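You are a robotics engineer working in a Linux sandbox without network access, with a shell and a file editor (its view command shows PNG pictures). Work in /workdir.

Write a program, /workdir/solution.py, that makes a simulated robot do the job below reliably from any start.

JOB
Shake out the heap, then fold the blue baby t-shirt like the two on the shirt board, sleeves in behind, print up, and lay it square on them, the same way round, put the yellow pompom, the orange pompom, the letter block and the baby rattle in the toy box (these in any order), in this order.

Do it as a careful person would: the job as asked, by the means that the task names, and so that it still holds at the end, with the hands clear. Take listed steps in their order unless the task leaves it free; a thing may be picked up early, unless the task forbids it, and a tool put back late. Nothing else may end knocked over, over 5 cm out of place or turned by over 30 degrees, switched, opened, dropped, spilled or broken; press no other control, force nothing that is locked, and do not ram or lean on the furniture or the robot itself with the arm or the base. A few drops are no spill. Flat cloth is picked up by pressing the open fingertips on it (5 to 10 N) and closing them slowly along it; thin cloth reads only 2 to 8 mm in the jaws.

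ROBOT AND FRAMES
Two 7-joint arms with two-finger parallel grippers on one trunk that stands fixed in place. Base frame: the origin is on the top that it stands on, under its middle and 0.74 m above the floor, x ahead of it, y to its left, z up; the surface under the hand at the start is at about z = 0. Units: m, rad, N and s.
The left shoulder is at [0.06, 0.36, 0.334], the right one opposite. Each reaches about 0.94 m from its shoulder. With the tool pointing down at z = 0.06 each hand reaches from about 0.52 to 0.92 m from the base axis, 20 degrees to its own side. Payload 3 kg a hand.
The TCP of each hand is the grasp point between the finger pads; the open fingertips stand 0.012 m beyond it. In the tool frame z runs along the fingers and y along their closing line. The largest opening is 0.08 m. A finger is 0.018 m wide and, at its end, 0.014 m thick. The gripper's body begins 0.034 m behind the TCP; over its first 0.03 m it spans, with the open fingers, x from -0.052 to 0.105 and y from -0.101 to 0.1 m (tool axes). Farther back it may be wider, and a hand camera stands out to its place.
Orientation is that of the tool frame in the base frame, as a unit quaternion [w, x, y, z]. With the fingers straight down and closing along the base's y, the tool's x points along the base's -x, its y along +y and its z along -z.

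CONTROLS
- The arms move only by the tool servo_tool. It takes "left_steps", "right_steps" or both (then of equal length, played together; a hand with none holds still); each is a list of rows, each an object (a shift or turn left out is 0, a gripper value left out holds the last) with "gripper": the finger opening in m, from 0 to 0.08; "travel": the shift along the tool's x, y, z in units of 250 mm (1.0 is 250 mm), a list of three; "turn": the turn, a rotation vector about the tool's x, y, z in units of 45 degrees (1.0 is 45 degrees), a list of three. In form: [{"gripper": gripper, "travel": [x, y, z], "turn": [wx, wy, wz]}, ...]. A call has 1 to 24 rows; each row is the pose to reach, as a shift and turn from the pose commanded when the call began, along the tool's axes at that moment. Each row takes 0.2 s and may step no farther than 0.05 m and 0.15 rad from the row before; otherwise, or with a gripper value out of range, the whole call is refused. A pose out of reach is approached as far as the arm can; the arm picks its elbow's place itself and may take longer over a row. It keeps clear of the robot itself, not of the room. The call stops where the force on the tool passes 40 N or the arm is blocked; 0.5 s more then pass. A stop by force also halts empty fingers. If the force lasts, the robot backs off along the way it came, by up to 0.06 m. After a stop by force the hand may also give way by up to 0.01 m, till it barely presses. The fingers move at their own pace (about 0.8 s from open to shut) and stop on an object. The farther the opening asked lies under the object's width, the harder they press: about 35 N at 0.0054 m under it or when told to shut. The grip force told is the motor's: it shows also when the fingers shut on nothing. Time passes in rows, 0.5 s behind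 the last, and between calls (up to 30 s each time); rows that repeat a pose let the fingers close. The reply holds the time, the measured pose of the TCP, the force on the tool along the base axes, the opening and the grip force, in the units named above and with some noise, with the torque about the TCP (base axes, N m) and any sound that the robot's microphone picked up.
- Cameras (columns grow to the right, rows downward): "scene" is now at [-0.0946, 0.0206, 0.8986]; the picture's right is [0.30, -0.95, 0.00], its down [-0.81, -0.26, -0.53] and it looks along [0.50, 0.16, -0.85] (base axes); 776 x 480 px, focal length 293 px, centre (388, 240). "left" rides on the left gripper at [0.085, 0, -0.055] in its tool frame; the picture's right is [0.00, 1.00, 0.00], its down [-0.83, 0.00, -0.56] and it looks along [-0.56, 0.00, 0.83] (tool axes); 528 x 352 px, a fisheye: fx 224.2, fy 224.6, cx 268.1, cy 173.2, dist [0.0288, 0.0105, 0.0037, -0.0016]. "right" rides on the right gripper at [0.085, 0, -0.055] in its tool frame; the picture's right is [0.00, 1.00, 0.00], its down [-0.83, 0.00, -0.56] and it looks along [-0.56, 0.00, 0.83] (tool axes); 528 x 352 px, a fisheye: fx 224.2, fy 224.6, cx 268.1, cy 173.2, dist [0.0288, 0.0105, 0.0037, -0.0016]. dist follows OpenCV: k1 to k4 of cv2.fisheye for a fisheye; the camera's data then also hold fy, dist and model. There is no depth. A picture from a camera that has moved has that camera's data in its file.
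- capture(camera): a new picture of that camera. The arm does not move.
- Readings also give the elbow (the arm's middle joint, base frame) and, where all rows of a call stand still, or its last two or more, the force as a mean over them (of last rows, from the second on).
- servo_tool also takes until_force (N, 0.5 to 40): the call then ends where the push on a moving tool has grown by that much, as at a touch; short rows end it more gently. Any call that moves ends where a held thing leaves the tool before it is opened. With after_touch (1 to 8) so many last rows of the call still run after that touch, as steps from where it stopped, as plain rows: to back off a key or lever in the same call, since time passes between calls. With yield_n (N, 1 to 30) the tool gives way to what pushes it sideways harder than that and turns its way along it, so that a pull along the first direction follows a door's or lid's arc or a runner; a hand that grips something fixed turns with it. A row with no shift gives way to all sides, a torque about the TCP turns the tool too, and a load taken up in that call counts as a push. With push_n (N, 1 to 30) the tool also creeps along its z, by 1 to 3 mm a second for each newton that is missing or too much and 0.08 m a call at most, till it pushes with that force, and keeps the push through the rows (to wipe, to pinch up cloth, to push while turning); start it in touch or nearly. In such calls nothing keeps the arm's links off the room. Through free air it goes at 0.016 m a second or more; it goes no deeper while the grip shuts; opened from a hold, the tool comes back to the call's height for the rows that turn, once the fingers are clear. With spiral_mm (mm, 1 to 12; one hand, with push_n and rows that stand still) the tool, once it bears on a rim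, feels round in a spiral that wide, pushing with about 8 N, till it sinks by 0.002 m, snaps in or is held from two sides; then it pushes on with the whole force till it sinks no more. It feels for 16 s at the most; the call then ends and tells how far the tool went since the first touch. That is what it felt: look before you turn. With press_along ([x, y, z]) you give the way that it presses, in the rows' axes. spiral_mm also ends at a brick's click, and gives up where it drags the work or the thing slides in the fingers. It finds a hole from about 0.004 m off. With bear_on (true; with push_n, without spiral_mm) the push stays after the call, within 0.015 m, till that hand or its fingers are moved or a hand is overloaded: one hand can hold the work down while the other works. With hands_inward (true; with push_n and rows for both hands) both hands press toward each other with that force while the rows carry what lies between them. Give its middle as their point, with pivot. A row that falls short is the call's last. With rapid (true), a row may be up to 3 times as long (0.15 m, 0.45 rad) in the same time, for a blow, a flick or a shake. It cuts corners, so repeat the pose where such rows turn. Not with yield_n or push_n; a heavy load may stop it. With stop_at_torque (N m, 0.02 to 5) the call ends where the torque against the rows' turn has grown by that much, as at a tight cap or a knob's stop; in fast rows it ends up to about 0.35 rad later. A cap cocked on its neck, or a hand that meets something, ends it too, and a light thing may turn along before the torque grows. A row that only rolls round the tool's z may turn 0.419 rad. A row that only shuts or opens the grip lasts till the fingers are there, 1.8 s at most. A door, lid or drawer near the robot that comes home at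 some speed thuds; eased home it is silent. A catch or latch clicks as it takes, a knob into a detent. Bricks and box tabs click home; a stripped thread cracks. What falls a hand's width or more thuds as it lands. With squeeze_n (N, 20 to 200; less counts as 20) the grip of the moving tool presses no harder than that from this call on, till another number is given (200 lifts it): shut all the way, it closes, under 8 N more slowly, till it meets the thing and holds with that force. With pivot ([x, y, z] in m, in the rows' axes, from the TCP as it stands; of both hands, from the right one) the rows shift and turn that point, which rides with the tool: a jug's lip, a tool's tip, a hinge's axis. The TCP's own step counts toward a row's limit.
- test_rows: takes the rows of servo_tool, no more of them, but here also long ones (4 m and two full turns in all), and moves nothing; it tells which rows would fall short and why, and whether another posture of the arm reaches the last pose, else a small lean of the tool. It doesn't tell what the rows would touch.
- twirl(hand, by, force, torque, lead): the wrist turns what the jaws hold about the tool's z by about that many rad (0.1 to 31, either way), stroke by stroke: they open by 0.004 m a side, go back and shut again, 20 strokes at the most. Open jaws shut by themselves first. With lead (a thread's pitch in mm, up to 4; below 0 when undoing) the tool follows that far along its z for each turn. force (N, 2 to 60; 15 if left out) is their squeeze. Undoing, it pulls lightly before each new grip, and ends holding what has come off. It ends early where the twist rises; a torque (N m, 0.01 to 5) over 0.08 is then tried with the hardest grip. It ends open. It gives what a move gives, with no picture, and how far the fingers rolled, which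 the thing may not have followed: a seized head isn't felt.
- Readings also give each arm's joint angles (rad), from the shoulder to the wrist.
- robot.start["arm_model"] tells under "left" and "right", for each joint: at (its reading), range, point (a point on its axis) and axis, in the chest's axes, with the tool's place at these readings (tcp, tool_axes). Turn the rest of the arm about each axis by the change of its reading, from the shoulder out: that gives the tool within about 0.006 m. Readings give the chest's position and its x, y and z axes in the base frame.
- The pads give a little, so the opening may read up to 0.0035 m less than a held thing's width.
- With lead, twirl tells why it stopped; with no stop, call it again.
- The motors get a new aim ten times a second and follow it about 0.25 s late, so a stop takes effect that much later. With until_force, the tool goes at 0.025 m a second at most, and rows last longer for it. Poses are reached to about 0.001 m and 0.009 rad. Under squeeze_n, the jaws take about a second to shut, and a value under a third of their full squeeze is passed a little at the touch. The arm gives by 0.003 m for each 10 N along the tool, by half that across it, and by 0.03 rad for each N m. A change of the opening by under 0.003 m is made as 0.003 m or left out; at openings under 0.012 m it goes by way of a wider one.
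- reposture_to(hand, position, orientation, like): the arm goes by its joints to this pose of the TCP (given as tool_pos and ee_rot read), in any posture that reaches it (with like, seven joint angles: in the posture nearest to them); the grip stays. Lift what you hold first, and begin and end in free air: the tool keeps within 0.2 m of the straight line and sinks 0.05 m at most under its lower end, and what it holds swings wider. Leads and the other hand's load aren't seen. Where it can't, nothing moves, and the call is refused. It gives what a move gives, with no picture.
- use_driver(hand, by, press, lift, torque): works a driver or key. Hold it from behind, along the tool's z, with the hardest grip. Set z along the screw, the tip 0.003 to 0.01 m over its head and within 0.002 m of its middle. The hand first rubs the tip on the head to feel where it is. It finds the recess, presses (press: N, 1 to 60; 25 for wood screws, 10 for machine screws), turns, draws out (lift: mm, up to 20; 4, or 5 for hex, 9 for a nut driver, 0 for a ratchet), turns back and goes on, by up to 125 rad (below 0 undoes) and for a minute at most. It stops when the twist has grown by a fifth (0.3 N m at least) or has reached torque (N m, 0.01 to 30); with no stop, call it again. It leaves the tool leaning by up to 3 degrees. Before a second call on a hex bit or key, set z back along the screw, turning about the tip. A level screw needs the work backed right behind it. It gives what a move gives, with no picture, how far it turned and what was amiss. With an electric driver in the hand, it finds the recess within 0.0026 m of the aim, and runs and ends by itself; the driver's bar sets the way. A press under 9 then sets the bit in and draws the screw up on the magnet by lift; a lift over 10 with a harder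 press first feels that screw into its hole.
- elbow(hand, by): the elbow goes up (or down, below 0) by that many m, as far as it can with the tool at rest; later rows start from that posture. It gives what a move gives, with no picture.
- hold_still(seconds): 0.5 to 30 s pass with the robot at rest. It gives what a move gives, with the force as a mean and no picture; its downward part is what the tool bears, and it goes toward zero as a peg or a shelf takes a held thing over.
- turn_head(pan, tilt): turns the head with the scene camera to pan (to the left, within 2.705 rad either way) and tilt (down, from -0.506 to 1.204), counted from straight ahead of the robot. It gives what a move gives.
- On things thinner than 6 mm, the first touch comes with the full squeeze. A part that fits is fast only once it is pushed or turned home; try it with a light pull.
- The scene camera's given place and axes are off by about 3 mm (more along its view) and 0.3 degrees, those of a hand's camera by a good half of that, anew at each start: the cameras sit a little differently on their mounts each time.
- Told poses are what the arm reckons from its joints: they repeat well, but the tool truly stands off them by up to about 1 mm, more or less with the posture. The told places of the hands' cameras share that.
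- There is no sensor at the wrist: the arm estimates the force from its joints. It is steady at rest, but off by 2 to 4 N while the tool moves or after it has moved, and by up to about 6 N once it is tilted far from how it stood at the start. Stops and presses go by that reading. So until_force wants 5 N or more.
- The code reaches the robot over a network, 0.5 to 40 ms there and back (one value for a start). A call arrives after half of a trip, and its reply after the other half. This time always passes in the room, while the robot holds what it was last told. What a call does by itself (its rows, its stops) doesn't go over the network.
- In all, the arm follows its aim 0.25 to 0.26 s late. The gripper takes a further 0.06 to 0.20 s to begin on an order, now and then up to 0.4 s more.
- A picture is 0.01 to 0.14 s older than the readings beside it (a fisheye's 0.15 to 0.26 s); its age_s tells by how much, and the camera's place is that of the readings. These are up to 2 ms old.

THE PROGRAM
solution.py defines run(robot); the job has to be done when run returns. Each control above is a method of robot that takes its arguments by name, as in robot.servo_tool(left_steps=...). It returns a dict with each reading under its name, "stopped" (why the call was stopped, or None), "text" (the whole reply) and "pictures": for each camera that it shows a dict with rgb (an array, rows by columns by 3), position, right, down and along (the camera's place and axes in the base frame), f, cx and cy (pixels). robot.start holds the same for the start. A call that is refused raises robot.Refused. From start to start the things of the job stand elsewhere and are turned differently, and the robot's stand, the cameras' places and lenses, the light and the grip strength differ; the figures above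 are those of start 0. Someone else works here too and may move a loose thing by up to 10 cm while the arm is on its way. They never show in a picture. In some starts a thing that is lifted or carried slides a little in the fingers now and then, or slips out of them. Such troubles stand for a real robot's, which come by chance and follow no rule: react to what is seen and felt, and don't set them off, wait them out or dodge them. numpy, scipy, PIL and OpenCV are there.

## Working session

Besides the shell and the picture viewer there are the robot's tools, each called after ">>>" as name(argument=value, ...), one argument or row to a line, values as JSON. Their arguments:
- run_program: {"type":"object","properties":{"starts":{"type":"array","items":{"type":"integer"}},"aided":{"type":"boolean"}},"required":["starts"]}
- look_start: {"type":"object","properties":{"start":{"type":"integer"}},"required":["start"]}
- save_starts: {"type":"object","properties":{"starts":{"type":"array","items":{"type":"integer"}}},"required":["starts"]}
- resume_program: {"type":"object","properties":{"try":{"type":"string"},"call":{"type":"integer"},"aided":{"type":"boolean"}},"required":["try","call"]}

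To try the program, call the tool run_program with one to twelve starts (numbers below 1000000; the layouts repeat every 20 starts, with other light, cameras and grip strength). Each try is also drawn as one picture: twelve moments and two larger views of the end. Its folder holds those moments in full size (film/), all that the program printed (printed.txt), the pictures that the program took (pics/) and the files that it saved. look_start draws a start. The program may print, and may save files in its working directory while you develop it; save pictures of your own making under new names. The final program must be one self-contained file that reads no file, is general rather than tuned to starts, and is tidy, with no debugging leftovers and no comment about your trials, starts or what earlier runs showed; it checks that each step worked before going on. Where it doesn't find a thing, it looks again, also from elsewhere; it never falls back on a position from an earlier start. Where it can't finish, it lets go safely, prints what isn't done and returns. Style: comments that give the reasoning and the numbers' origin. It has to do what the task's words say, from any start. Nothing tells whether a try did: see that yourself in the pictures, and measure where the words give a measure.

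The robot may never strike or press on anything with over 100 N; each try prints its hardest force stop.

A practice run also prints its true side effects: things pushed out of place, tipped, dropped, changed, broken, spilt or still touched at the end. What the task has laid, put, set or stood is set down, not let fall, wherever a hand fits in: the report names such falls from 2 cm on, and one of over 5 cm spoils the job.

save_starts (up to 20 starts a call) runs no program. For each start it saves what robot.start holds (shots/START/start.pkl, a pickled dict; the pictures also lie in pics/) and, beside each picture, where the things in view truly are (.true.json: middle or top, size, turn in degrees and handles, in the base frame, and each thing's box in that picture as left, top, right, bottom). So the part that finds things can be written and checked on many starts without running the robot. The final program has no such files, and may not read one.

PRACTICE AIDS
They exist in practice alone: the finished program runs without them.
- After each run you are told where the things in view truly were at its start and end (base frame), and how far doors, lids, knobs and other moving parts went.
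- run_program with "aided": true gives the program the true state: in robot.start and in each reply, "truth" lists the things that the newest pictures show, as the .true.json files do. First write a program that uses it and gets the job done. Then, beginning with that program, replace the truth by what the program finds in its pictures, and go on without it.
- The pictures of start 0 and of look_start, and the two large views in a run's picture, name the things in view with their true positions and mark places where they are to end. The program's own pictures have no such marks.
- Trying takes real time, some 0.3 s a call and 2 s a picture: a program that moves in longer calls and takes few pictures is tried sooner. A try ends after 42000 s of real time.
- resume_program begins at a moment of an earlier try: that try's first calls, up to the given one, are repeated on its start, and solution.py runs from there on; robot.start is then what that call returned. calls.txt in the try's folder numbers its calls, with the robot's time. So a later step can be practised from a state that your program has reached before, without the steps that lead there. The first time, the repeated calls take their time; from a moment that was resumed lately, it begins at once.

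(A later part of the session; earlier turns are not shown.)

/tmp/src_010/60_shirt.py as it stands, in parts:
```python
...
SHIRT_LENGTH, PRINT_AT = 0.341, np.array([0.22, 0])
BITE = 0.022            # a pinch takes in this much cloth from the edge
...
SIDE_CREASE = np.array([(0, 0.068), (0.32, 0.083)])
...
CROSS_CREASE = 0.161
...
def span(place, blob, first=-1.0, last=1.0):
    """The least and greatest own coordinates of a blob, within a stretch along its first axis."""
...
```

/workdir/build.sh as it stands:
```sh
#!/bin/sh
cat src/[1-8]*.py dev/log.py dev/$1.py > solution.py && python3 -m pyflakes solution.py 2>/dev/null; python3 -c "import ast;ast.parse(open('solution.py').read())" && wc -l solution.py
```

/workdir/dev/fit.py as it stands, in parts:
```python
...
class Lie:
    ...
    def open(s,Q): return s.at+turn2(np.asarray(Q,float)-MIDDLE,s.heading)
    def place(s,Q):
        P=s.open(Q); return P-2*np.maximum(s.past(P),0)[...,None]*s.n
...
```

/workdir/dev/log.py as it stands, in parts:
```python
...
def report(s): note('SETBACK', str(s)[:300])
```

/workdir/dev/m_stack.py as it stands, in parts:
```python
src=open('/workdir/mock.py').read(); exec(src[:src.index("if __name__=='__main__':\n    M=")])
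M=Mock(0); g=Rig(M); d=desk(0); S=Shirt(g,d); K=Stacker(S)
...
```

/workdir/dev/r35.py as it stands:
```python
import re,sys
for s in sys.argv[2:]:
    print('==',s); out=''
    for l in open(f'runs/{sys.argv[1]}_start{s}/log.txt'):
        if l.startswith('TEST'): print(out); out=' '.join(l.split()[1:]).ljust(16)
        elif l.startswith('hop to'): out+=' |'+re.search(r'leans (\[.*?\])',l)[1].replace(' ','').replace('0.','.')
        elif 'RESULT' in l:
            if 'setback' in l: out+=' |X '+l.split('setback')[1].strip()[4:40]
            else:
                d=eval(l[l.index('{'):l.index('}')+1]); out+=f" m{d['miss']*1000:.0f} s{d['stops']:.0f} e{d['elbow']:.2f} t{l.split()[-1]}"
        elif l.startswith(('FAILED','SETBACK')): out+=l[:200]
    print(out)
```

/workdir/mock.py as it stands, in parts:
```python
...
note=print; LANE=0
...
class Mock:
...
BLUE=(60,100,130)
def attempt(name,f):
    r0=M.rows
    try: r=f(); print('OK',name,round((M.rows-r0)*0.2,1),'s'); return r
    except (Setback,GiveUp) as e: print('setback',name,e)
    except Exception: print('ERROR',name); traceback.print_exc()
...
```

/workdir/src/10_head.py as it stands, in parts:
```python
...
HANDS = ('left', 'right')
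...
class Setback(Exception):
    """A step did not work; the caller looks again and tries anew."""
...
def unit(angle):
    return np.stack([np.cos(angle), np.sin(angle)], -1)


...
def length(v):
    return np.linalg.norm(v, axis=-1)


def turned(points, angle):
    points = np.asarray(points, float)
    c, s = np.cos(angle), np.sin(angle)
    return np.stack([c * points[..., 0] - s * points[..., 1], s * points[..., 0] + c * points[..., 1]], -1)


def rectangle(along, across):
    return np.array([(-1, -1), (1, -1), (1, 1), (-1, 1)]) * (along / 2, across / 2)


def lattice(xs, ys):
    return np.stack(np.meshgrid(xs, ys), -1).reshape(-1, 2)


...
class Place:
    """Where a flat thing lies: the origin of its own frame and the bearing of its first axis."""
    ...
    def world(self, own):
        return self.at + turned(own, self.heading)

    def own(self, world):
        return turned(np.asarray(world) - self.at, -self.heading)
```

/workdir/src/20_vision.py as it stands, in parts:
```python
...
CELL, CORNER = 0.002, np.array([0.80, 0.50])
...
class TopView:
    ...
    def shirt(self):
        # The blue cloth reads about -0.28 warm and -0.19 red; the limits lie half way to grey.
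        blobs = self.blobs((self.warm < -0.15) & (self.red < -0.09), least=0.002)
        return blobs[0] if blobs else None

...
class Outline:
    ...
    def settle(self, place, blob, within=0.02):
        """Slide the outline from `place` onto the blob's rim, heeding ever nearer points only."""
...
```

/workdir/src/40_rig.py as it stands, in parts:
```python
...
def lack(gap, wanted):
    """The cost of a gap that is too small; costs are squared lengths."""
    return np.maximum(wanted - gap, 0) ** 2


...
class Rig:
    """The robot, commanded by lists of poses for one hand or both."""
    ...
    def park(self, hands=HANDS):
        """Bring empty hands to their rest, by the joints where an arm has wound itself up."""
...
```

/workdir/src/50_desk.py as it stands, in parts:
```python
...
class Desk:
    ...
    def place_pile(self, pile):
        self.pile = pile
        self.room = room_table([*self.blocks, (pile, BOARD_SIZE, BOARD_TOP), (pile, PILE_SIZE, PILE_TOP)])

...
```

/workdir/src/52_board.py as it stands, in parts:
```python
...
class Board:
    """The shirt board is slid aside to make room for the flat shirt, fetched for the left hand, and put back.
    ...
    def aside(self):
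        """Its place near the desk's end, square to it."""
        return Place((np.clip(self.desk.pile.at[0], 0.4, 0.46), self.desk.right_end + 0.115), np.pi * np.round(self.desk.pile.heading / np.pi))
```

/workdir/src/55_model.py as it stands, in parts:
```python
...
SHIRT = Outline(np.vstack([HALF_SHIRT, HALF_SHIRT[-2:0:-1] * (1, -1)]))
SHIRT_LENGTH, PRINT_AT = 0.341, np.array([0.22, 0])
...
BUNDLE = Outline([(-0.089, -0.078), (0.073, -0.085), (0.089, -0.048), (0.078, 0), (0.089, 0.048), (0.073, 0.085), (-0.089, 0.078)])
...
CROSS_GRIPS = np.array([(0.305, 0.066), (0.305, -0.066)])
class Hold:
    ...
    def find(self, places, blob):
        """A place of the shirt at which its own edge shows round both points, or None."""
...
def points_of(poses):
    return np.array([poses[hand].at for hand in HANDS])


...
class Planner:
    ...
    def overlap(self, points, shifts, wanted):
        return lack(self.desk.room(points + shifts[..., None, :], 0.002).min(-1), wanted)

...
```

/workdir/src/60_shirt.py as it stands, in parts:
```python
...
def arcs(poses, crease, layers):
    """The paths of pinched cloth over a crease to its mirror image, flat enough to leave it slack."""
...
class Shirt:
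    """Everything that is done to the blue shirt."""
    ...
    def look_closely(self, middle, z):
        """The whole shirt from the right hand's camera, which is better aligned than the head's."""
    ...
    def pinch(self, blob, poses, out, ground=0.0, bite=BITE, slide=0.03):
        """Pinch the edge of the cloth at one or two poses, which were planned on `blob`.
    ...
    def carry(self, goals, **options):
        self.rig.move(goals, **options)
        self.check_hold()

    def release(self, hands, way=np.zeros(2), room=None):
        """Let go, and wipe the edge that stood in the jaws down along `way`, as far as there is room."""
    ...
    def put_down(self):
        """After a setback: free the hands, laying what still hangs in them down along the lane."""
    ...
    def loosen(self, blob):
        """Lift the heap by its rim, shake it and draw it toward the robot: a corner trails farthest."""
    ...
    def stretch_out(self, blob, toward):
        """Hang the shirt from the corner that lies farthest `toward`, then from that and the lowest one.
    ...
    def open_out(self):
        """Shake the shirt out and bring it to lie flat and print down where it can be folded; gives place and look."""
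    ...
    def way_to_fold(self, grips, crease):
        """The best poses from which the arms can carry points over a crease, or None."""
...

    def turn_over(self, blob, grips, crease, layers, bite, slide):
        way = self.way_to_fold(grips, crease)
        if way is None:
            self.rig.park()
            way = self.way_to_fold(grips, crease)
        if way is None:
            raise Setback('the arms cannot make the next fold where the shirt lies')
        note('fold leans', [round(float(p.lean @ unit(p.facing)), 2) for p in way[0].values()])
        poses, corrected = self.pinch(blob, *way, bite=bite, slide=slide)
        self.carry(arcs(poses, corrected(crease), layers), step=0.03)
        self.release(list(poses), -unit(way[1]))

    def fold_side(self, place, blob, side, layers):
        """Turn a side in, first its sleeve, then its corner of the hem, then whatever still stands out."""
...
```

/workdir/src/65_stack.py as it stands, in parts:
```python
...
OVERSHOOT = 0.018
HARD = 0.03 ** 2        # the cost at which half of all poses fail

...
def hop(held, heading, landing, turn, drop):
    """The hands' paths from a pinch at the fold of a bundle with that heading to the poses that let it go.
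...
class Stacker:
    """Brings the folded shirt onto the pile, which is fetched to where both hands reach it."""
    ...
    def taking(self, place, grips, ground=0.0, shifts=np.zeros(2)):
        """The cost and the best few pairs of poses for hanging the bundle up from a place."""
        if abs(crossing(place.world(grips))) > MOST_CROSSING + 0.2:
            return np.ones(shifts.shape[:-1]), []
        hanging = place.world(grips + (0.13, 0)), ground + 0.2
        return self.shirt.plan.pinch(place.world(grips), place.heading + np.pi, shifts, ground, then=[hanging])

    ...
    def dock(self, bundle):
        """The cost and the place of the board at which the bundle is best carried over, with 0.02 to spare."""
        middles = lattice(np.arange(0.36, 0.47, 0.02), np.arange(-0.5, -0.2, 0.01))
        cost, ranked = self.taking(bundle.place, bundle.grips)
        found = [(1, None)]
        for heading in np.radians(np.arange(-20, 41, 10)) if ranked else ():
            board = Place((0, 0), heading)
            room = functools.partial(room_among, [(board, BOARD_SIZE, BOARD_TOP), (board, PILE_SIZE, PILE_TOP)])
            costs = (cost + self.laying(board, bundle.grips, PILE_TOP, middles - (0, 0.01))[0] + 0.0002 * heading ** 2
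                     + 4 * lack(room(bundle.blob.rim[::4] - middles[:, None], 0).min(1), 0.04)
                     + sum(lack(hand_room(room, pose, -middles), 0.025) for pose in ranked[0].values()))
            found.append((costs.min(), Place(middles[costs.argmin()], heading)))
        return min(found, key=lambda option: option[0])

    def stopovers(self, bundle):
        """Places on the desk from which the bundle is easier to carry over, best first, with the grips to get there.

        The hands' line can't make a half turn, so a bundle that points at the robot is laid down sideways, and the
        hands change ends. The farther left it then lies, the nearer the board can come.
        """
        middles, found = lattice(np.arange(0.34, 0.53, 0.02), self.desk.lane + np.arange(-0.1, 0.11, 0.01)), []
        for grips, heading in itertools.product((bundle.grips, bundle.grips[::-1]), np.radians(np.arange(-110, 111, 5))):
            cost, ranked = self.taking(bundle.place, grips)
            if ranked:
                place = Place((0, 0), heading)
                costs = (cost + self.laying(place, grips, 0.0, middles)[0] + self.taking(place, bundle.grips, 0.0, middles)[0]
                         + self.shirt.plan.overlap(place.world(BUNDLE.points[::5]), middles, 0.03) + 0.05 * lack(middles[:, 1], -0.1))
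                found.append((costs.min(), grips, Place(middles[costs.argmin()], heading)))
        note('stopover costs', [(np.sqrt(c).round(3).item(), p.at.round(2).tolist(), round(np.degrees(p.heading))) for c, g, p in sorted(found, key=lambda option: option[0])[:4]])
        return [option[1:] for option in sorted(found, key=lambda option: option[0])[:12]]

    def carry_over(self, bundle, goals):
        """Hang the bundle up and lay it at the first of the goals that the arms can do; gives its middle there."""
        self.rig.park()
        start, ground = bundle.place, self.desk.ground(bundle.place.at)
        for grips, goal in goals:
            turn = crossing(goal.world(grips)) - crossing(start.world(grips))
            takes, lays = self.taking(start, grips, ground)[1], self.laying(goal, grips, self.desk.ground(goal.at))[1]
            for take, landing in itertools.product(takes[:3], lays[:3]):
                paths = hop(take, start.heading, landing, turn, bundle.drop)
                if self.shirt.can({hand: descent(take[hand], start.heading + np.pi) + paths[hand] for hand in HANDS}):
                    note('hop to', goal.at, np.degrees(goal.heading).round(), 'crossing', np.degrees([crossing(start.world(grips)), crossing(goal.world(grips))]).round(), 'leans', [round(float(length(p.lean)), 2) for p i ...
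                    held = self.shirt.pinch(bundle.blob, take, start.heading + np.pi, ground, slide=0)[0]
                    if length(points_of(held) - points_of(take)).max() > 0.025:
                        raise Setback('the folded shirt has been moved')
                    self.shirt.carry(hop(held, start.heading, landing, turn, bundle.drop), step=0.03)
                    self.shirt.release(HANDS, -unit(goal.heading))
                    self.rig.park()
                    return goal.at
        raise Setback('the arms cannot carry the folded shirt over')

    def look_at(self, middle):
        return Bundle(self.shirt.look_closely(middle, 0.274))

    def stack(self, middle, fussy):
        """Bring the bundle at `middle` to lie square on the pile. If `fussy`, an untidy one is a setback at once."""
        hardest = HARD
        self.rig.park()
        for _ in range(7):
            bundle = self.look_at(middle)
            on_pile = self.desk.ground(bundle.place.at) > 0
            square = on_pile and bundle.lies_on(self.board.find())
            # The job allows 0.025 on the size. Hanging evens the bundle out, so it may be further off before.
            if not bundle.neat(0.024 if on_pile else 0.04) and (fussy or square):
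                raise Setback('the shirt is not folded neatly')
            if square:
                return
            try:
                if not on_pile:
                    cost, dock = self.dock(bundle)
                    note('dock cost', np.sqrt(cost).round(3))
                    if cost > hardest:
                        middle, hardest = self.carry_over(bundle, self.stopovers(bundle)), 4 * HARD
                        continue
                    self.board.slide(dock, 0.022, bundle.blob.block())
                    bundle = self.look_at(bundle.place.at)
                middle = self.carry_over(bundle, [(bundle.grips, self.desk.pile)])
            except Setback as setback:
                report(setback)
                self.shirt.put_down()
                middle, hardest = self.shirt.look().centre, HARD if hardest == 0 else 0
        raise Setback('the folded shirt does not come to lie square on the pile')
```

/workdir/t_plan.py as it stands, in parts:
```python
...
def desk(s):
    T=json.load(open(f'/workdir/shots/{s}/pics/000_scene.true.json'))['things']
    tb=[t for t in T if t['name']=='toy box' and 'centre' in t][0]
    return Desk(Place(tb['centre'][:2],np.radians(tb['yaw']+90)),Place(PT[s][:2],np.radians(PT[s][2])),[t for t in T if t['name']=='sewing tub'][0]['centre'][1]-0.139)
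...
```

```bash
cd /workdir; python3 dev/r35.py 036 0 5 16 11 6 14; grep -h "WHY" runs/036_start*/log.txt | cut -c1-420 | awk 'NR%3==1' | head -24
```

```text
== 0

0.42 -0.06 90    |[.24,.32,.24,.32] m1 s0 e0.50 t9.5 |[.32,.32,.32,.24] m2 s0 e0.42 t9.4
0.42 -0.06 75    |[.24,.32,.32,.32] m2 s0 e0.47 t10.3 |[.32,.24,.32,.24] m1 s0 e0.41 t10.5
0.36 -0.06 90    |[.24,.32,.32,.24] m1 s0 e0.45 t9.8 |[.32,.24,.32,.24] m93 s0 e0.43 t13.9
0.36 -0.06 75    |[.24,.32,.32,.32] m1 s0 e0.51 t9.4 |[.32,.24,.32,.24] m2 s0 e0.41 t9.1
0.39 -0.03 90    |[.24,.32,.24,.32] m2 s0 e0.52 t8.9 |[.32,.24,.32,.24] m2 s0 e0.41 t9.8
0.39 -0.03 75    |[.24,.32,.32,.32] m1 s0 e0.47 t10.4 |[.32,.24,.32,.24] m2 s0 e0.42 t9.8
0.48 -0.06 90    |[.24,.32,.24,.32] m2 s0 e0.45 t9.4 |[.32,.32,.32,.24] m2 s0 e0.44 t9.4
0.48 -0.06 75    |[.24,.32,.32,.32] m2 s0 e0.44 t9.4 |[.32,.24,.32,.24] m3 s0 e0.41 t9.1
== 5
SETBACK the hands did not get where they were sent: stopped in row 3 (right hand): the force on the tool passed its limit at 40 N (the readings are from after the stop); the commanded pose is now the 
0.42 -0.09 90    |[.24,.32,.24,.32] m1 s0 e0.48 t9.1 |[.32,.32,.24,.32] m2 s0 e0.41 t9.3
0.42 -0.09 75    |[.24,.32,.32,.32] m1 s0 e0.46 t9.4 |[.32,.24,.24,.32] m2 s0 e0.41 t8.8
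0.36 -0.09 90    |[.24,.32,.32,.12] m2 s0 e0.46 t10.1 |[.32,.24,.24,.32] m2 s0 e0.41 t9.5
0.36 -0.09 75    |[.24,.32,.32,.24] m2 s0 e0.49 t9.6 |[.32,.24,.24,.32] m2 s0 e0.42 t10.4
0.39 -0.06 90    |[.24,.32,.24,.32] m2 s0 e0.51 t9.2 |[.32,.24,.24,.32] m2 s0 e0.41 t9.5
0.39 -0.06 75    |[.24,.32,.32,.32] m1 s0 e0.49 t9.7 |[.32,.24,.24,.32] m2 s0 e0.42 t10.8
0.48 -0.09 90    |[.24,.32,.24,.32] m2 s0 e0.44 t9.3 |[.32,.24,.24,.32] m2 s0 e0.45 t9.5
0.48 -0.09 75    |[.24,.32,.32,.32] m2 s0 e0.42 t9.5 |[.32,.24,.24,.32] m2 s0 e0.41 t10.4
== 16

0.42 -0.02 90    |[.24,.32,.24,.32] m1 s0 e0.52 t9.2 |[.32,.24,.32,.24] m1 s0 e0.46 t10.6
0.42 -0.02 75    |[.24,.32,.32,.32] m2 s0 e0.48 t10.2 |[.32,.24,.32,.24] m69 s0 e0.45 t13.5
0.36 -0.02 90    |[.24,.32,.24,.32] m3 s0 e0.54 t8.8 |[.32,.24,.32,.24] m2 s0 e0.41 t10.4
0.36 -0.02 75    |[.24,.32,.32,.32] m1 s0 e0.53 t10.4 |[.24,.32,.32,.24] m2 s0 e0.45 t10.1
0.39 0.01 90     |[.24,.32,.24,.32] m2 s0 e0.53 t10.4 |[.32,.24,.32,.24] m3 s0 e0.44 t11.2
0.39 0.01 75     |[.24,.32,.32,.32] m3 s0 e0.53 t9.5 |[.24,.32,.32,.24] m2 s0 e0.43 t10.7
0.48 -0.02 90    |[.24,.32,.24,.32] m2 s0 e0.47 t9.5 |[.32,.32,.32,.24] m1 s0 e0.43 t10.7
0.48 -0.02 75    |[.24,.32,.32,.32] m2 s0 e0.46 t9.8 |[.32,.24,.32,.24] m1 s0 e0.42 t9.7
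== 11

0.42 -0.11 90    |[.24,.32,.32,.24] m1 s0 e0.46 t9.0 |[.32,.32,.32,.24] m1 s0 e0.41 t10.6
0.42 -0.11 75    |[.24,.32,.32,.32] m1 s0 e0.44 t9.5 |[.32,.24,.32,.24] m1 s0 e0.40 t9.2
0.36 -0.11 90    |[.24,.32,.32,.12] m2 s0 e0.47 t9.8 |[.24,.32,.32,.24] m2 s0 e0.46 t9.8
0.36 -0.11 75    |[.24,.32,.32,.24] m2 s0 e0.46 t11.1 |[.32,.24,.32,.24] m2 s0 e0.41 t9.6
0.39 -0.08 90    |[.24,.32,.32,.24] m1 s0 e0.49 t9.0 |[.32,.24,.32,.24] m1 s0 e0.40 t9.5
0.39 -0.08 75    |[.24,.32,.32,.32] m2 s0 e0.48 t9.5 |[.32,.24,.32,.24] m3 s0 e0.41 t10.4
0.48 -0.11 90    |[.24,.32,.24,.32] m1 s0 e0.42 t9.4 |[.32,.32,.32,.24] m2 s0 e0.44 t9.2
0.48 -0.11 75    |[.24,.32,.32,.32] m2 s0 e0.40 t9.6 |[.32,.24,.32,.24] m2 s0 e0.40 t8.8
== 6

0.42 -0.07 90    |[.24,.32,.24,.32] m1 s0 e0.49 t8.9 |[.32,.32,.32,.24] m3 s0 e0.43 t9.2
0.42 -0.07 75    |[.24,.32,.32,.32] m2 s0 e0.47 t9.9 |[.32,.24,.32,.24] m2 s0 e0.41 t9.6
0.36 -0.07 90    |[.24,.32,.32,.24] m1 s0 e0.51 t9.0 |[.32,.24,.32,.24] m2 s0 e0.41 t9.3
0.36 -0.07 75    |[.24,.32,.32,.24] m1 s0 e0.48 t10.6 |[.32,.24,.32,.24] m80 s0 e0.45 t12.7
0.39 -0.04 90    |[.24,.32,.24,.32] m2 s0 e0.52 t8.9 |[.32,.24,.32,.24] m2 s0 e0.41 t10.4
0.39 -0.04 75    |[.24,.32,.32,.32] m1 s0 e0.50 t10.1 |[.32,.24,.32,.24] m3 s0 e0.41 t10.0
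0.48 -0.07 90    |[.24,.32,.24,.32] m2 s0 e0.45 t9.2 |[.32,.32,.32,.24] m2 s0 e0.45 t9.4
0.48 -0.07 75    |[.24,.32,.32,.32] m2 s0 e0.43 t10.1 |[.32,.24,.32,.24] m2 s0 e0.42 t9.0
== 14

0.42 -0.03 90    |[.24,.32,.24,.32] m1 s0 e0.50 t11.7 |[.32,.24,.32,.24] m1 s0 e0.43 t9.7
0.42 -0.03 75    |[.24,.32,.32,.32] m2 s0 e0.41 t10.8 |[.32,.24,.32,.24] m2 s0 e0.39 t9.8
0.36 -0.03 90    |[.24,.32,.24,.32] m2 s0 e0.52 t8.9 |[.32,.24,.32,.24] m2 s0 e0.41 t9.7
0.36 -0.03 75    |[.24,.32,.32,.32] m1 s0 e0.47 t10.8 |[.24,.32,.32,.24] m82 s0 e0.44 t15.9
0.39 -0.0 90     |[.24,.32,.24,.32] m1 s0 e0.54 t8.9 |[.32,.24,.32,.24] m2 s0 e0.42 t10.1
0.39 -0.0 75     |[.24,.32,.32,.32] m2 s0 e0.52 t10.0 |[.24,.32,.32,.24] m2 s0 e0.40 t9.9
0.48 -0.03 90    |[.24,.32,.24,.32] m2 s0 e0.46 t9.4 |[.32,.32,.32,.24] m2 s0 e0.43 t9.9
0.48 -0.03 75    |[.24,.32,.32,.32] m2 s0 e0.39 t9.4 |[.32,.24,.32,.24] m1 s0 e0.42 t9.7
      WHY  | [-1.56, -0.94, 2.53, 1.33, 0.84, 0.8, -0.84] [-0.12, -0.23, -0.36, 2.86, 0.23, 0.62, -2.24] [0.1, 0.06, 0.47] [0.06, -0.39, 0.66]
      WHY  | [-1.6, -1.0, 2.7, 1.38, 0.81, 0.62, -0.84] [0.72, -0.01, -1.16, 2.94, 0.6, 0.37, -2.6] [0.1, 0.06, 0.44] [0.13, -0.4, 0.65]
      WHY  | [-1.68, -0.94, 2.84, 1.44, 0.64, 0.55, -0.76] [0.32, -0.06, -0.8, 2.99, 0.52, 0.35, -2.56] [0.12, 0.06, 0.46] [0.12, -0.4, 0.65]
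      WHY  | [-1.64, -0.88, 2.69, 1.38, 0.7, 0.73, -0.79] [-0.61, -0.2, 0.17, 2.9, 0.46, 0.59, -2.44] [0.12, 0.07, 0.48] [0.08, -0.36, 0.66]
      WHY  | [-1.74, -0.85, 2.84, 1.4, 0.54, 0.67, -0.72] [-0.27, -0.2, -0.2, 2.91, 0.33, 0.56, -2.35] [0.13, 0.08, 0.48] [0.07, -0.38, 0.66]
      WHY  | [-1.68, -0.94, 2.84, 1.44, 0.62, 0.55, -0.73] [0.62, -0.11, -1.17, 3.01, 0.33, 0.32, -2.44] [0.12, 0.06, 0.46] [0.1, -0.42, 0.65]
      WHY  | [-1.74, -0.85, 2.84, 1.4, 0.56, 0.66, -0.76] [-0.44, -0.21, -0.02, 2.92, 0.4, 0.58, -2.36] [0.13, 0.08, 0.48] [0.07, -0.37, 0.66]
      WHY  | [-1.65, -0.98, 2.76, 1.4, 0.74, 0.61, -0.85] [-0.38, -0.02, -0.04, 2.96, 0.65, 0.37, -2.6] [0.11, 0.06, 0.45] [0.13, -0.39, 0.65]
      WHY  | [-1.65, -0.98, 2.76, 1.4, 0.74, 0.61, -0.86] [0.66, -0.09, -1.16, 2.99, 0.43, 0.32, -2.47] [0.11, 0.06, 0.45] [0.11, -0.42, 0.65]
      WHY  | [-1.7, -0.95, 2.85, 1.42, 0.64, 0.56, -0.8] [-0.53, -0.02, 0.1, 2.96, 0.66, 0.37, -2.61] [0.12, 0.06, 0.45] [0.13, -0.39, 0.65]
      WHY  | [-1.71, -0.95, 2.85, 1.42, 0.64, 0.56, -0.8] [0.68, -0.1, -1.19, 3.0, 0.4, 0.31, -2.44] [0.12, 0.06, 0.45] [0.11, -0.42, 0.65]
      WHY  | [-1.61, -0.94, 2.78, 1.46, 0.73, 0.57, -0.82] [0.1, -0.06, -0.58, 3.01, 0.57, 0.34, -2.58] [0.1, 0.06, 0.46] [0.11, -0.4, 0.65]
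      WHY  | [-1.61, -0.89, 2.78, 1.48, 0.69, 0.59, -0.79] [0.03, -0.14, -0.56, 3.03, 0.4, 0.37, -2.45] [0.1, 0.07, 0.47] [0.09, -0.4, 0.66]
      WHY  | [-1.61, -0.88, 2.78, 1.48, 0.69, 0.59, -0.79] [-0.0, -0.16, -0.55, 3.03, 0.34, 0.39, -2.41] [0.1, 0.07, 0.48] [0.08, -0.4, 0.66]
      WHY  | [-1.64, -0.86, 2.83, 1.5, 0.64, 0.57, -0.77] [-0.0, -0.17, -0.55, 3.03, 0.34, 0.39, -2.41] [0.11, 0.07, 0.48] [0.08, -0.4, 0.66]
      WHY  | [-1.64, -0.86, 2.81, 1.5, 0.63, 0.59, -0.76] [-0.0, -0.17, -0.55, 3.03, 0.34, 0.39, -2.41] [0.11, 0.07, 0.48] [0.08, -0.4, 0.66]
      WHY  | [-1.65, -0.82, 2.83, 1.52, 0.59, 0.59, -0.74] [-0.0, -0.17, -0.55, 3.03, 0.34, 0.39, -2.41] [0.11, 0.08, 0.49] [0.08, -0.4, 0.66]
      WHY  | [-2.11, -0.6, 2.79, 1.72, 0.36, 1.14, -2.61] [-1.11, -0.15, 1.77, 2.73, -0.47, 0.22, 1.35] [0.21, 0.17, 0.55] [0.1, -0.27, 0.64]
      WHY  | [-1.67, -0.8, 2.85, 1.5, 0.44, 0.68, -0.63] [-0.09, -0.32, -0.54, 3.03, 0.18, 0.57, -2.31] [0.11, 0.08, 0.5] [0.02, -0.4, 0.66]
      WHY  | [-1.58, -0.9, 2.61, 1.39, 0.78, 0.74, -0.83] [-0.38, -0.21, -0.08, 2.92, 0.37, 0.57, -2.36] [0.11, 0.07, 0.48] [0.07, -0.37, 0.66]
      WHY  | [-1.65, -0.96, 2.78, 1.43, 0.72, 0.58, -0.81] [-0.33, -0.02, -0.1, 2.95, 0.63, 0.37, -2.61] [0.11, 0.06, 0.45] [0.13, -0.39, 0.65]
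      WHY  | [-1.65, -0.96, 2.78, 1.43, 0.72, 0.59, -0.81] [0.82, -0.18, -1.43, 3.0, 0.07, 0.3, -2.24] [0.11, 0.06, 0.45] [0.09, -0.45, 0.65]
      WHY  | [-1.68, -0.95, 2.82, 1.43, 0.65, 0.56, -0.77] [-0.28, 0.0, -0.13, 2.92, 0.63, 0.38, -2.59] [0.12, 0.06, 0.46] [0.14, -0.39, 0.65]
      WHY  | [-1.67, -0.94, 2.82, 1.44, 0.66, 0.55, -0.77] [-0.29, -0.02, -0.14, 2.96, 0.63, 0.37, -2.62] [0.12, 0.06, 0.46] [0.13, -0.39, 0.65]
```

```bash
cd /workdir && grep -h -B2 -A1 " elbow " runs/036_start{0,16,6,14}/log.txt | grep -v WHY | sed 's/\[[0-9]*s /[/' | cut -c1-150 | head -30; grep -n -B6 "SETBACK" runs/036_start5/log.txt | cut -c1-220
```

```text
   #127 [t=245.7] 19 l:[0.374,-0.367,0.158] Fz-0 w0.0 e0.47 r:[0.368,-0.486,0.148] Fz1 w0.0 e0.66  SHORT
   #128 [t=246.9] elbow hand by l:[0.375,-0.367,0.158] Fz1 w0.0 e0.48 r:[0.368,-0.486,0.148] Fz1 w0.0 e0.66  SHORT
   #129 [t=247.7] elbow hand by l:[0.375,-0.367,0.158] Fz1 w0.0 e0.48 r:[0.368,-0.486,0.148] Fz1 w0.0 e0.66  SHORT
--
   #236 [t=476.1] 7 l:[0.336,-0.366,0.073] Fz-1 w14.1 e0.44 r:[0.324,-0.486,0.073] Fz0 w14.1 e0.65  SHORT
   #237 [t=477.1] elbow hand by l:[0.337,-0.367,0.073] Fz0 w14.1 e0.45 r:[0.324,-0.486,0.073] Fz0 w14.1 e0.65  SHORT
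   #238 [t=477.9] elbow hand by l:[0.337,-0.366,0.073] Fz0 w14.1 e0.45 r:[0.324,-0.486,0.073] Fz0 w14.1 e0.65  SHORT
--
   #101 [t=190.7] 18 l:[0.357,-0.364,0.139] Fz0 w0.0 e0.48 r:[0.346,-0.484,0.129] Fz-0 w0.0 e0.66  SHORT
   #102 [t=191.5] elbow hand by l:[0.357,-0.364,0.139] Fz0 w0.0 e0.48 r:[0.346,-0.484,0.13] Fz-0 w0.0 e0.66  SHORT
   #103 [t=192.3] elbow hand by l:[0.357,-0.364,0.139] Fz1 w0.0 e0.48 r:[0.346,-0.484,0.13] Fz-1 w0.0 e0.66  SHORT
--
   #106 [t=195.5] 7 l:[0.336,-0.364,0.074] Fz0 w14.0 e0.45 r:[0.318,-0.483,0.073] Fz0 w14.0 e0.65  SHORT
   #107 [t=196.3] elbow hand by l:[0.336,-0.364,0.074] Fz0 w14.0 e0.45 r:[0.318,-0.483,0.073] Fz0 w14.0 e0.65  SHORT
   #108 [t=197.1] elbow hand by l:[0.336,-0.364,0.074] Fz0 w14.0 e0.45 r:[0.318,-0.483,0.073] Fz0 w14.0 e0.65  SHORT
   #109 [t=200.0] 11 l:[0.336,-0.364,0.074] Fz0 w14.0 e0.45 r:[0.31,-0.483,0.073] Fz1 w14.0 e0.65  SHORT
   #110 [t=200.8] elbow hand by l:[0.336,-0.364,0.074] Fz0 w14.0 e0.45 r:[0.311,-0.483,0.073] Fz1 w14.0 e0.65  SHORT
   #111 [t=202.0] elbow hand by l:[0.336,-0.364,0.074] Fz0 w14.0 e0.45 r:[0.311,-0.483,0.073] Fz0 w14.0 e0.65  SHORT
--
   #162 [t=316.5] 7 l:[0.334,-0.364,0.072] Fz-0 w14.0 e0.45 r:[0.318,-0.483,0.073] Fz-0 w14.0 e0.65  SHORT
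   #163 [t=317.3] elbow hand by l:[0.334,-0.364,0.072] Fz-0 w14.0 e0.45 r:[0.318,-0.483,0.073] Fz-0 w14.0 e0.65  SHORT
   #164 [t=318.1] elbow hand by l:[0.334,-0.364,0.072] Fz-0 w14.0 e0.45 r:[0.318,-0.483,0.073] Fz-0 w14.0 e0.65  SHORT
   #165 [t=321.1] 11 l:[0.334,-0.364,0.072] Fz-0 w14.0 e0.45 r:[0.311,-0.483,0.073] Fz0 w14.0 e0.65  SHORT
   #166 [t=321.9] elbow hand by l:[0.334,-0.364,0.072] Fz-0 w14.0 e0.45 r:[0.311,-0.483,0.073] Fz0 w14.0 e0.65  SHORT
   #167 [t=323.1] elbow hand by l:[0.334,-0.364,0.072] Fz-0 w14.0 e0.45 r:[0.311,-0.483,0.073] Fz-0 w14.0 e0.65  SHORT
--
   #194 [t=388.2] 7 l:[0.304,-0.364,0.074] Fz0 w14.0 e0.46 r:[0.302,-0.482,0.074] Fz1 w14.0 e0.65 stopped in row 4 (left hand): the arm was blocked (a
   #195 [t=389.0] elbow hand by l:[0.304,-0.364,0.074] Fz-0 w14.0 e0.46 r:[0.302,-0.482,0.074] Fz1 w14.0 e0.65  SHORT
   #196 [t=389.8] elbow hand by l:[0.304,-0.364,0.074] Fz-0 w14.0 e0.46 r:[0.302,-0.482,0.074] Fz1 w14.0 e0.65  SHORT
   #197 [t=390.9] 9 l:[0.304,-0.363,0.095] Fz-1 w14.0 e0.47 r:[0.302,-0.483,0.086] Fz-0 w14.0 e0.66  SHORT
24-      truth {"centre":[0.416,-0.076,0.034],"corners":[[0.319,-0.13,0.012],[0.468,-0.161,0.011],[0.473,-0.002,0.019],[0.373,0.003,0.007]],"top_z":0.115,"own_corners":[[0.455,-0.124,0.002],[0.44,-0.095,0.002],[0.467,0.0
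25-board [ 0.428 -0.473] 7.6
26-push [ 1.571 -1.     0.162] to [ 0.436 -0.635] -1.7
27-   #21 [70s t=29.9] 21 r:[0.425,-0.334,0.036] Fz0 w79.9 e0.61  
28-   #22 [74s t=31.3] 3 until_force r:[0.426,-0.342,0.016] Fz-0 w79.9 e0.60  
29-   #23 [76s t=32.4] 15 r:[0.427,-0.354,0.016] Fz1 w79.9 e0.60 stopped in row 3 (right hand): the force on the tool passed its limit at 40 N (the readings are from after the 
30:SETBACK the hands did not get where they were sent: stopped in row 3 (right hand): the force on the tool passed its limit at 40 N (the readings are from after the stop); the commanded pose is now the measured one
```

```bash
cd /workdir && sed -n 12,48p runs/036_start5/log.txt | grep -v truth | sed 's/\[[0-9]*s /[/' | cut -c1-170; grep -h "stopped in row" runs/03[3-6]_start*/log.txt | grep "40 N" | grep -v SETB | cut -c1-120
```

```text
slide to [ 0.44  -0.632] -0.0
   #12 [t=14.3] 9 r:[0.486,-0.543,0.3] Fz0 w40.0 e0.65  
   #13 pic right
board [ 0.429 -0.519] -5.1
push [4.712 5.5   0.043] to [ 0.428 -0.476] 8.5
   #15 [t=18.3] 15 r:[0.486,-0.662,0.035] Fz-0 w79.9 e0.54  
   #16 [t=19.6] 3 until_force r:[0.486,-0.654,0.016] Fz1 w79.9 e0.53  
   #17 [t=22.1] 9 r:[0.521,-0.643,0.15] Fz0 w79.9 e0.59  
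   #18 [t=24.8] 11 r:[0.475,-0.49,0.3] Fz-0 w40.0 e0.66  
   #19 pic right
board [ 0.428 -0.473] 7.6
push [ 1.571 -1.     0.162] to [ 0.436 -0.635] -1.7
   #21 [t=29.9] 21 r:[0.425,-0.334,0.036] Fz0 w79.9 e0.61  
   #22 [t=31.3] 3 until_force r:[0.426,-0.342,0.016] Fz-0 w79.9 e0.60  
   #23 [t=32.4] 15 r:[0.427,-0.354,0.016] Fz1 w79.9 e0.60 stopped in row 3 (right hand): the force on the tool passed its limit at 40 N (the readings are from after the 
SETBACK the hands did not get where they were sent: stopped in row 3 (right hand): the force on the tool passed its limit at 40 N (the readings are from after the stop); 
   #25 [t=35.6] 13 r:[0.419,-0.52,0.3] Fz-1 w40.0 e0.64  
   #26 [t=38.1] 10 r:[0.477,-0.663,0.301] Fz0 w40.0 e0.63  
   #27 pic right
board [ 0.428 -0.47 ] 6.7
push [ 1.571 -0.5    0.162] to [ 0.441 -0.631] 2.0
   #29 [t=43.8] 24 r:[0.419,-0.334,0.033] Fz0 w79.9 e0.61  
   #30 [t=45.1] 2 until_force r:[0.421,-0.34,0.017] Fz-0 w79.9 e0.60  
   #31 [t=48.9] 15 r:[0.442,-0.453,0.149] Fz0 w79.9 e0.66  
   #32 [t=53.5] 20 r:[0.482,-0.66,0.3] Fz1 w40.0 e0.63  
   #33 pic right
board [ 0.437 -0.626] 1.7
   #35 [t=56.2] 9 l:[0.38,0.36,0.3] Fz-1 w40.0 e0.63 r:[0.42,-0.519,0.299] Fz1 w40.0 e0.65  
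   #36 pic scene
   #38 [t=59.3] 12 r:[0.439,-0.134,0.14] Fz-0 w58.0 e0.65  
   #39 pic right
   #53 [196s t=102.3] 13 until_force r:[0.45,-0.785,0.012] Fz2 w0.2 e0.53 stopped in row 12 (right hand): the force on t
   #23 [76s t=32.4] 15 r:[0.427,-0.354,0.016] Fz1 w79.9 e0.60 stopped in row 3 (right hand): the force on the tool passe
```

```bash
cd /workdir && python3 - <<'E'
p='/workdir/src/65_stack.py'; s=open(p).read()
s=s.replace("""        middles = lattice(np.arange(0.36, 0.47, 0.02), np.arange(-0.5, -0.2, 0.01))
        cost, ranked = self.taking(bundle.place, bundle.grips)
""","""        middles = lattice(np.arange(0.39, 0.48, 0.02), np.arange(-0.5, -0.3, 0.01))
        cost, ranked = self.taking(bundle.place, bundle.grips)
        cost = cost + 0.02 * length(middles - DOCK) ** 2
""")
s=s.replace("""HARD = 0.03 ** 2 """,
"""# Nearer to the robot the right arm is folded up, and farther off or to the right the left one is stretched out.
DOCK = np.array([0.44, -0.35])
HARD = 0.03 ** 2 """)
s=s.replace("np.radians(np.arange(-110, 111, 5))","np.radians(np.arange(-40, 91, 10))")
s=s.replace("""+ self.shirt.plan.overlap(place.world(BUNDLE.points[::5]), middles, 0.03) + 0.05 * lack(middles[:, 1], -0.1))""",
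"""+ self.shirt.plan.overlap(place.world(BUNDLE.points[::5]), middles, 0.03)
                         + 0.05 * lack(middles[:, 1], -0.08) + 0.02 * (middles[:, 0] - DOCK[0]) ** 2)""")
s=s.replace("self.stopovers(bundle)), 4 * HARD","self.stopovers(bundle)), 8 * HARD")
open(p,'w').write(s)
E
python3 dev/t_dock.py 0 2 5 11 16 | grep -v stopover
cat > dev/w.py <<'E'
import traceback
_run = run
def run(robot):
    global ROUNDS, FOLDINGS, print
    ROUNDS, FOLDINGS = 8, 1
    _p = print
    def print(*a, **k):
        _p(*a, **k)
        if not k: note('PRINT', *a)
    try: _run(robot); note('END')
    except Exception as e: note('FAILED', traceback.format_exc()[-900:])
E
./build.sh w; sed -i 's/^if __name__==.__main__.:/if False:/' mock.py; cat > dev/t_mock.py <<'E'
exec(open('/workdir/mock.py').read())
M=Mock(0); g=Rig(M); d=desk(0); B=Board(g,d); d.place_pile(B.aside()); S=Shirt(g,d); YEL=(230,200,50)
P=Place((0.55,-0.3),np.radians(130)); M.poly=[(P.world(SHIRT.polygon),BLUE)]
blob=attempt('look',S.look); place=SHIRT.find(blob)[0]
attempt('loosen',lambda:S.loosen(blob)); attempt('stretch',lambda:S.stretch_out(blob,0))
ROUNDS=2
P=Place((0.56,-0.16),np.radians(200)); M.poly=[(P.world(SHIRT.polygon),BLUE),(P.world(rectangle(0.05,0.05)+PRINT_AT),YEL)]
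attempt('open up',S.open_out)
M.poly=M.poly[:1]
r=attempt('open',S.open_out)
attempt('side',lambda:S.fold_side(*r,1,2)); attempt('putdown',S.put_down)
M.poly=[(P.world(rectangle(0.34,0.16)+(0.17,0)),BLUE)]
S.open_out=lambda:(P,S.look_closely(P.world((0.17,0)),0.42))
mid=attempt('fold',S.fold)
K=Stacker(S,B); Q=Place(mid,P.heading+np.pi)
M.poly=[(Q.world(BUNDLE.polygon),BLUE),(Q.world(rectangle(0.05,0.05)-(0.03,0)),YEL)]; M.z=0.012
b=attempt('measure',lambda:K.look_at(mid))
print(K.dock(b)[0]**.5)
attempt('stopover',lambda:K.carry_over(b,K.stopovers(b)))
d.place_pile(K.dock(b)[1]); attempt('hop',lambda:K.carry_over(b,[(b.grips,d.pile)]))
E
time python3 dev/t_mock.py 2>&1 | cut -c1-230
```

```text
0 bundle [ 0.395 -0.283] -160 dock 1.000  -> [ 0.4   -0.052] 90 dock 0.065 [ 0.43 -0.35] 0 0.4
0 bundle [ 0.498 -0.167] 30 dock 0.025 [ 0.39 -0.44] 10 0.1
2 bundle [ 0.371 -0.173] -140 dock 1.000  -> [0.42  0.005] 90 dock 0.065 [ 0.43 -0.35] 0 0.4
2 bundle [ 0.469 -0.087] 40 dock 0.021 [ 0.43 -0.39] 0 0.1
5 bundle [ 0.391 -0.282] -140 dock 1.000  -> [ 0.38  -0.074] 90 dock 0.065 [ 0.43 -0.35] 0 0.4
5 bundle [ 0.469 -0.186] 40 dock 0.038 [ 0.41 -0.46] 20 -> [ 0.44  -0.094] 30 dock 0.021 [ 0.45 -0.4 ] 10 0.6
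11 bundle [ 0.391 -0.316] -170 dock 1.000  -> [ 0.4  -0.09] 90 dock 0.066 [ 0.45 -0.36] 0 0.4
11 bundle [ 0.525 -0.229] 20 dock 0.061 [ 0.39 -0.48] 30 -> [ 0.44 -0.12] 30 dock 0.023 [ 0.47 -0.42] 20 0.6
16 bundle [ 0.422 -0.25 ] -150 dock 1.000  -> [ 0.42  -0.015] 90 dock 0.065 [ 0.43 -0.35] 0 0.4
16 bundle [ 0.498 -0.15 ] 30 dock 0.023 [ 0.39 -0.42] 0 0.1
1922 solution.py
OK look 3.3 s
OK loosen 22.5 s
stretch to [ 0.52  -0.272] 230.0 way 14.0 cost 0.052
OK stretch 41.0 s
open_out: area 0.0985 shown 1.0 flat True up True holds [0, 1, 2, 3] at [ 0.401 -0.218] 200.0
lay_out 1 to [ 0.48  -0.252] 20.0 cost 0.022 best 0.022 crossing [20. 20.]
open_out: area 0.0985 shown 1.0 flat True up True holds [0, 1, 2, 3] at [ 0.401 -0.218] 200.0
lay_out 1 to [ 0.48  -0.252] 20.0 cost 0.022 best 0.022 crossing [20. 20.]
setback open up the shirt could not be laid out flat
open_out: area 0.0985 shown 1.0 flat True up False holds [0, 1, 2, 3] at [ 0.401 -0.218] 200.0
close: flat True area 0.0963 [ 0.4   -0.218] 200.0 costs [0.053, 0.006, 0.0, 0.0, 0.0]
OK open 8.5 s
side 1 edges [0.128 0.13  0.13  0.13  0.188 0.209 0.212 0.154] [ 0.4   -0.218] 200.0
fold leans [0.0]
side 1 edges [0.13  0.13  0.129 0.13  0.189 0.208 0.212 0.157] [ 0.4   -0.218] 200.1
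fold leans [0.0]
side 1 edges [0.13  0.129 0.129 0.129 0.189 0.209 0.212 0.156] [ 0.4   -0.218] 200.1
fold leans [0.0]
side 1 edges [0.13  0.13  0.129 0.13  0.189 0.208 0.213 0.158] [ 0.4   -0.218] 200.1
fold leans [0.0]
side 1 edges [0.13  0.13  0.129 0.129 0.189 0.208 0.212 0.156] [ 0.4   -0.218] 200.0
fold leans [0.0]
side 1 edges [0.13  0.13  0.129 0.13  0.189 0.208 0.212 0.156] [ 0.4   -0.218] 200.1
setback side a side of the shirt did not fold in straight
OK putdown 3.2 s
side 1 edges [0.08  0.08  0.081 0.082 0.081 0.081 0.081 0.081] [ 0.4   -0.218] 200.0
side -1 edges [0.081 0.081 0.081 0.081 0.082 0.081 0.081 0.082] [ 0.4   -0.218] 200.0
strip 0.0013596322965646944 0.3383323026940523 -0.07990470196926955 0.07988210091835375
fold leans [-0.24, -0.32]
OK fold 20.4 s
bundle [ 0.487 -0.187] 20.1 sides [0.177 0.168] fill 0.98 duck [-0.029  0.   ] 666 grips [ 0.064 -0.064]
OK measure 3.3 s
0.03857956976270648
stopover costs [(0.022, [0.44, -0.07], 30), (0.023, [0.44, -0.09], 20), (0.023, [0.44, -0.1], 10), (0.023, [0.44, -0.11], 0)]
hop to [ 0.44  -0.072] 30.0 crossing [20. 30.] leans [0.24, 0.32, 0.24, 0.32] costs [0.013 0.013]
setback stopover the edge of the shirt is no longer where it was seen
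hop to [ 0.39 -0.47] 20.0 crossing [20. 20.] leans [0.32, 0.0, 0.32, 0.24] costs [0.022 0.022]
OK hop 27.1 s
real	0m44.732s
user	0m44.648s
sys	0m0.352s
```

```bash
cd /workdir && cat > /tmp/t.py <<'E'
exec(open('/workdir/mock.py').read())
M=Mock(0); g=Rig(M); d=desk(0); B=Board(g,d); d.place_pile(B.aside()); S=Shirt(g,d); YEL=(230,200,50)
K=Stacker(S,B); Q=Place((0.487,-0.187),np.radians(20))
M.poly=[(Q.world(BUNDLE.polygon),BLUE),(Q.world(rectangle(0.05,0.05)-(0.03,0)),YEL)]; M.z=0.012
b=K.look_at(Q.at)
sb=S.seen_by
def seen(*a):
    r=sb(*a); im=r.view.rgb.astype(np.uint8).copy(); im[r.mask]//=2
    for p in Q.world(b.grips): i,j=np.round((CORNER-p)/CELL).astype(int); im[i-1:i+2,j-1:j+2]=(255,0,0)
    cv2.imwrite('/workdir/pics/a.png',cv2.resize(im[60:260,240:460,::-1],None,fx=3,fy=3)); return r
S.seen_by=seen
attempt('stopover',lambda:K.carry_over(b,K.stopovers(b)))
E
python3 /tmp/t.py | cut -c1-200
```

```text
bundle [ 0.486 -0.187] 20.0 sides [0.177 0.168] fill 0.98 duck [-0.029  0.   ] 660 grips [ 0.064 -0.064]
stopover costs [(0.022, [0.44, -0.07], 30), (0.023, [0.44, -0.09], 20), (0.023, [0.44, -0.1], 10), (0.024, [0.44, -0.11], 0)]
hop to [ 0.44  -0.072] 30.0 crossing [20. 30.] leans [0.24, 0.32, 0.24, 0.32] costs [0.013 0.013]
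setback stopover the edge of the shirt is no longer where it was seen
```

View /workdir/pics/a.png

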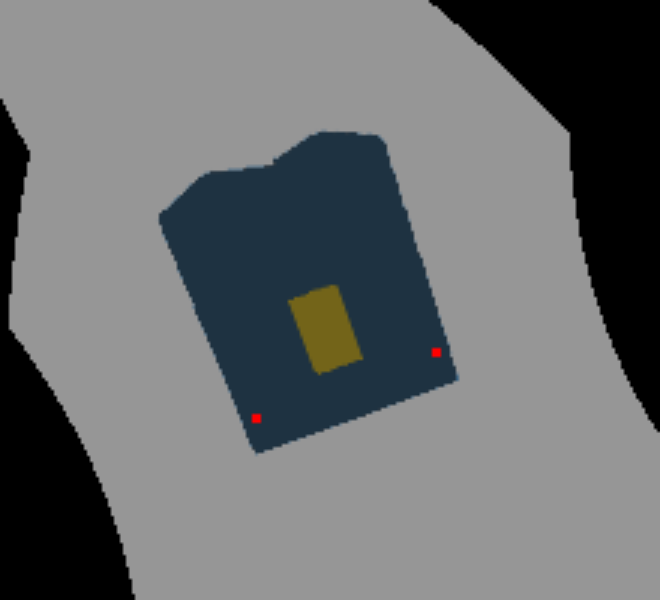

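```bash
cd /workdir && python3 - <<'E'
p='/workdir/src/65_stack.py'; s=open(p).read()
old=s[s.index("                    held = self.shirt.pinch("):s.index("                    self.shirt.carry(hop(held")]
new='''                    held = self.shirt.pinch(bundle.blob, take, start.heading + np.pi, ground, slide=0.01)[0]
                    slid = start.own(points_of(held)) - start.own(points_of(take))
                    if length(slid).max() > 0.025:
                        raise Setback('the folded shirt has been moved')
                    for hand, aside in zip(HANDS, slid[:, 1]):
                        landing[hand].at += turned((0, aside), goal.heading)
'''
s=s.replace(old,new); open(p,'w').write(s)
p='/workdir/src/60_shirt.py'; s=open(p).read()
s=s[:s.index("    def turn_over(")]+'''    def turn_over(self, blob, grips, crease, layers, bite):
        """Carry points of the shirt's edge over a crease; gives whether the hands kept hold of them."""
        way = self.way_to_fold(grips, crease)
        if way is None:
            self.rig.park()
            way = self.way_to_fold(grips, crease)
        if way is None:
            raise Setback('the arms cannot make the next fold where the shirt lies')
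        note('fold leans', [round(float(p.lean @ unit(p.facing)), 2) for p in way[0].values()])
        try:
            poses, corrected = self.pinch(blob, *way, bite=bite, slide=0.01)
            self.carry(arcs(poses, corrected(crease), layers), step=0.03)
        except Setback as setback:
            report(setback)
            self.put_down()
            return False
        self.release(list(poses), -unit(way[1]))
        return True

    def follow(self, place):
        """A new look at the partly folded shirt, and its place as its remaining edges tell it."""
        blob = self.look_closely(place.world((SHIRT_LENGTH / 2, 0)), 0.42)
        return SHIRT.settle(place, blob, within=0.012), blob

    def fold_side(self, place, blob, side, layers):
        """Turn a side in, first its sleeve, then its corner of the hem, then whatever still stands out."""
        stretches = [(0.17, 0.32), (0.012, 0.03)]
        if (side + 2 * LANE) % 4 == 1: stretches.reverse()  # dev
        for first, last in [*stretches, *3 * [(0.012, 0.32)], (0, 0)]:
            rim = place.own(blob.rim) * (1, side)
            over = rim[:, 1] - np.interp(rim[:, 0], *SIDE_CREASE.T)
            note('side', side, 'edges', np.array([rim[(rim[:, 0] > a) & (rim[:, 0] < a + 0.04), 1].max(initial=0) for a in np.arange(0, 0.3, 0.04)]), place.world((0.17, 0)), np.degrees(place.heading).round(1))
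            if over.max() < 0.011:
                return place, blob
            over[(rim[:, 0] < first) | (rim[:, 0] > last)] = 0
            if over.max() >= 0.011:
                bite = min(BITE, 0.55 * over.max())
                grip = (rim[over.argmax()] - (0, bite)) * (1, side)
                self.turn_over(blob, place.world([grip]), place.world(SIDE_CREASE * (1, side)), layers, bite)
                place, blob = self.follow(place)
        raise Setback('a side of the shirt did not fold in straight')

    def fold(self):
        """Fold both sides in behind, then the collar down over the hem, which turns the print up; gives the middle."""
        place, blob = self.open_out()
        for layers, side in enumerate((1, -1), 2):
            place, blob = self.fold_side(place, blob, side, layers)
        for _ in range(3):
            hem, collar = span(place, blob)[:, 0]
            if collar - hem < SHIRT_LENGTH - 0.04:
                break
            low, high = span(place, blob, collar - 0.08, collar - 0.04)[:, 1]
            note('strip', np.array([hem, collar, low, high]))
            grips = [(collar - SHIRT_LENGTH + CROSS_GRIPS[0, 0], side) for side in (high - 0.014, low + 0.014)]
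            crease = CROSS_CREASE + ((hem + collar - SHIRT_LENGTH) / 2, 0)
            self.rig.park()
            if self.turn_over(blob, place.world(grips), place.world(crease), 4, 0.028):
                return place.world((hem + 0.075, 0))
            place, blob = self.follow(place)
        raise Setback('the shirt did not fold across')
'''
open(p,'w').write(s)
E
python3 dev/t_mock.py 2>&1 | cut -c1-200 | grep -v "^side\|^fold l\|^open_out\|^lay_out"; ./build.sh w
```

```text
OK look 3.3 s
OK loosen 22.5 s
stretch to [ 0.52  -0.272] 230.0 way 14.0 cost 0.052
OK stretch 41.0 s
setback open up the shirt could not be laid out flat
close: flat True area 0.0963 [ 0.4   -0.218] 200.0 costs [0.053, 0.006, 0.0, 0.0, 0.0]
OK open 8.5 s
setback side a side of the shirt did not fold in straight
OK putdown 3.2 s
strip [ 0.001  0.338 -0.08   0.08 ]
OK fold 20.4 s
bundle [ 0.487 -0.187] 20.1 sides [0.177 0.168] fill 0.98 duck [-0.029  0.   ] 666 grips [ 0.064 -0.064]
OK measure 3.3 s
0.03857956976270648
stopover costs [(0.022, [0.44, -0.07], 30), (0.023, [0.44, -0.09], 20), (0.023, [0.44, -0.1], 10), (0.023, [0.44, -0.11], 0)]
hop to [ 0.44  -0.072] 30.0 crossing [20. 30.] leans [0.24, 0.32, 0.24, 0.32] costs [0.013 0.013]
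OK stopover 24.1 s
hop to [ 0.39 -0.47] 20.0 crossing [20. 20.] leans [0.32, 0.0, 0.32, 0.24] costs [0.022 0.022]
OK hop 24.7 s
1941 solution.py
```

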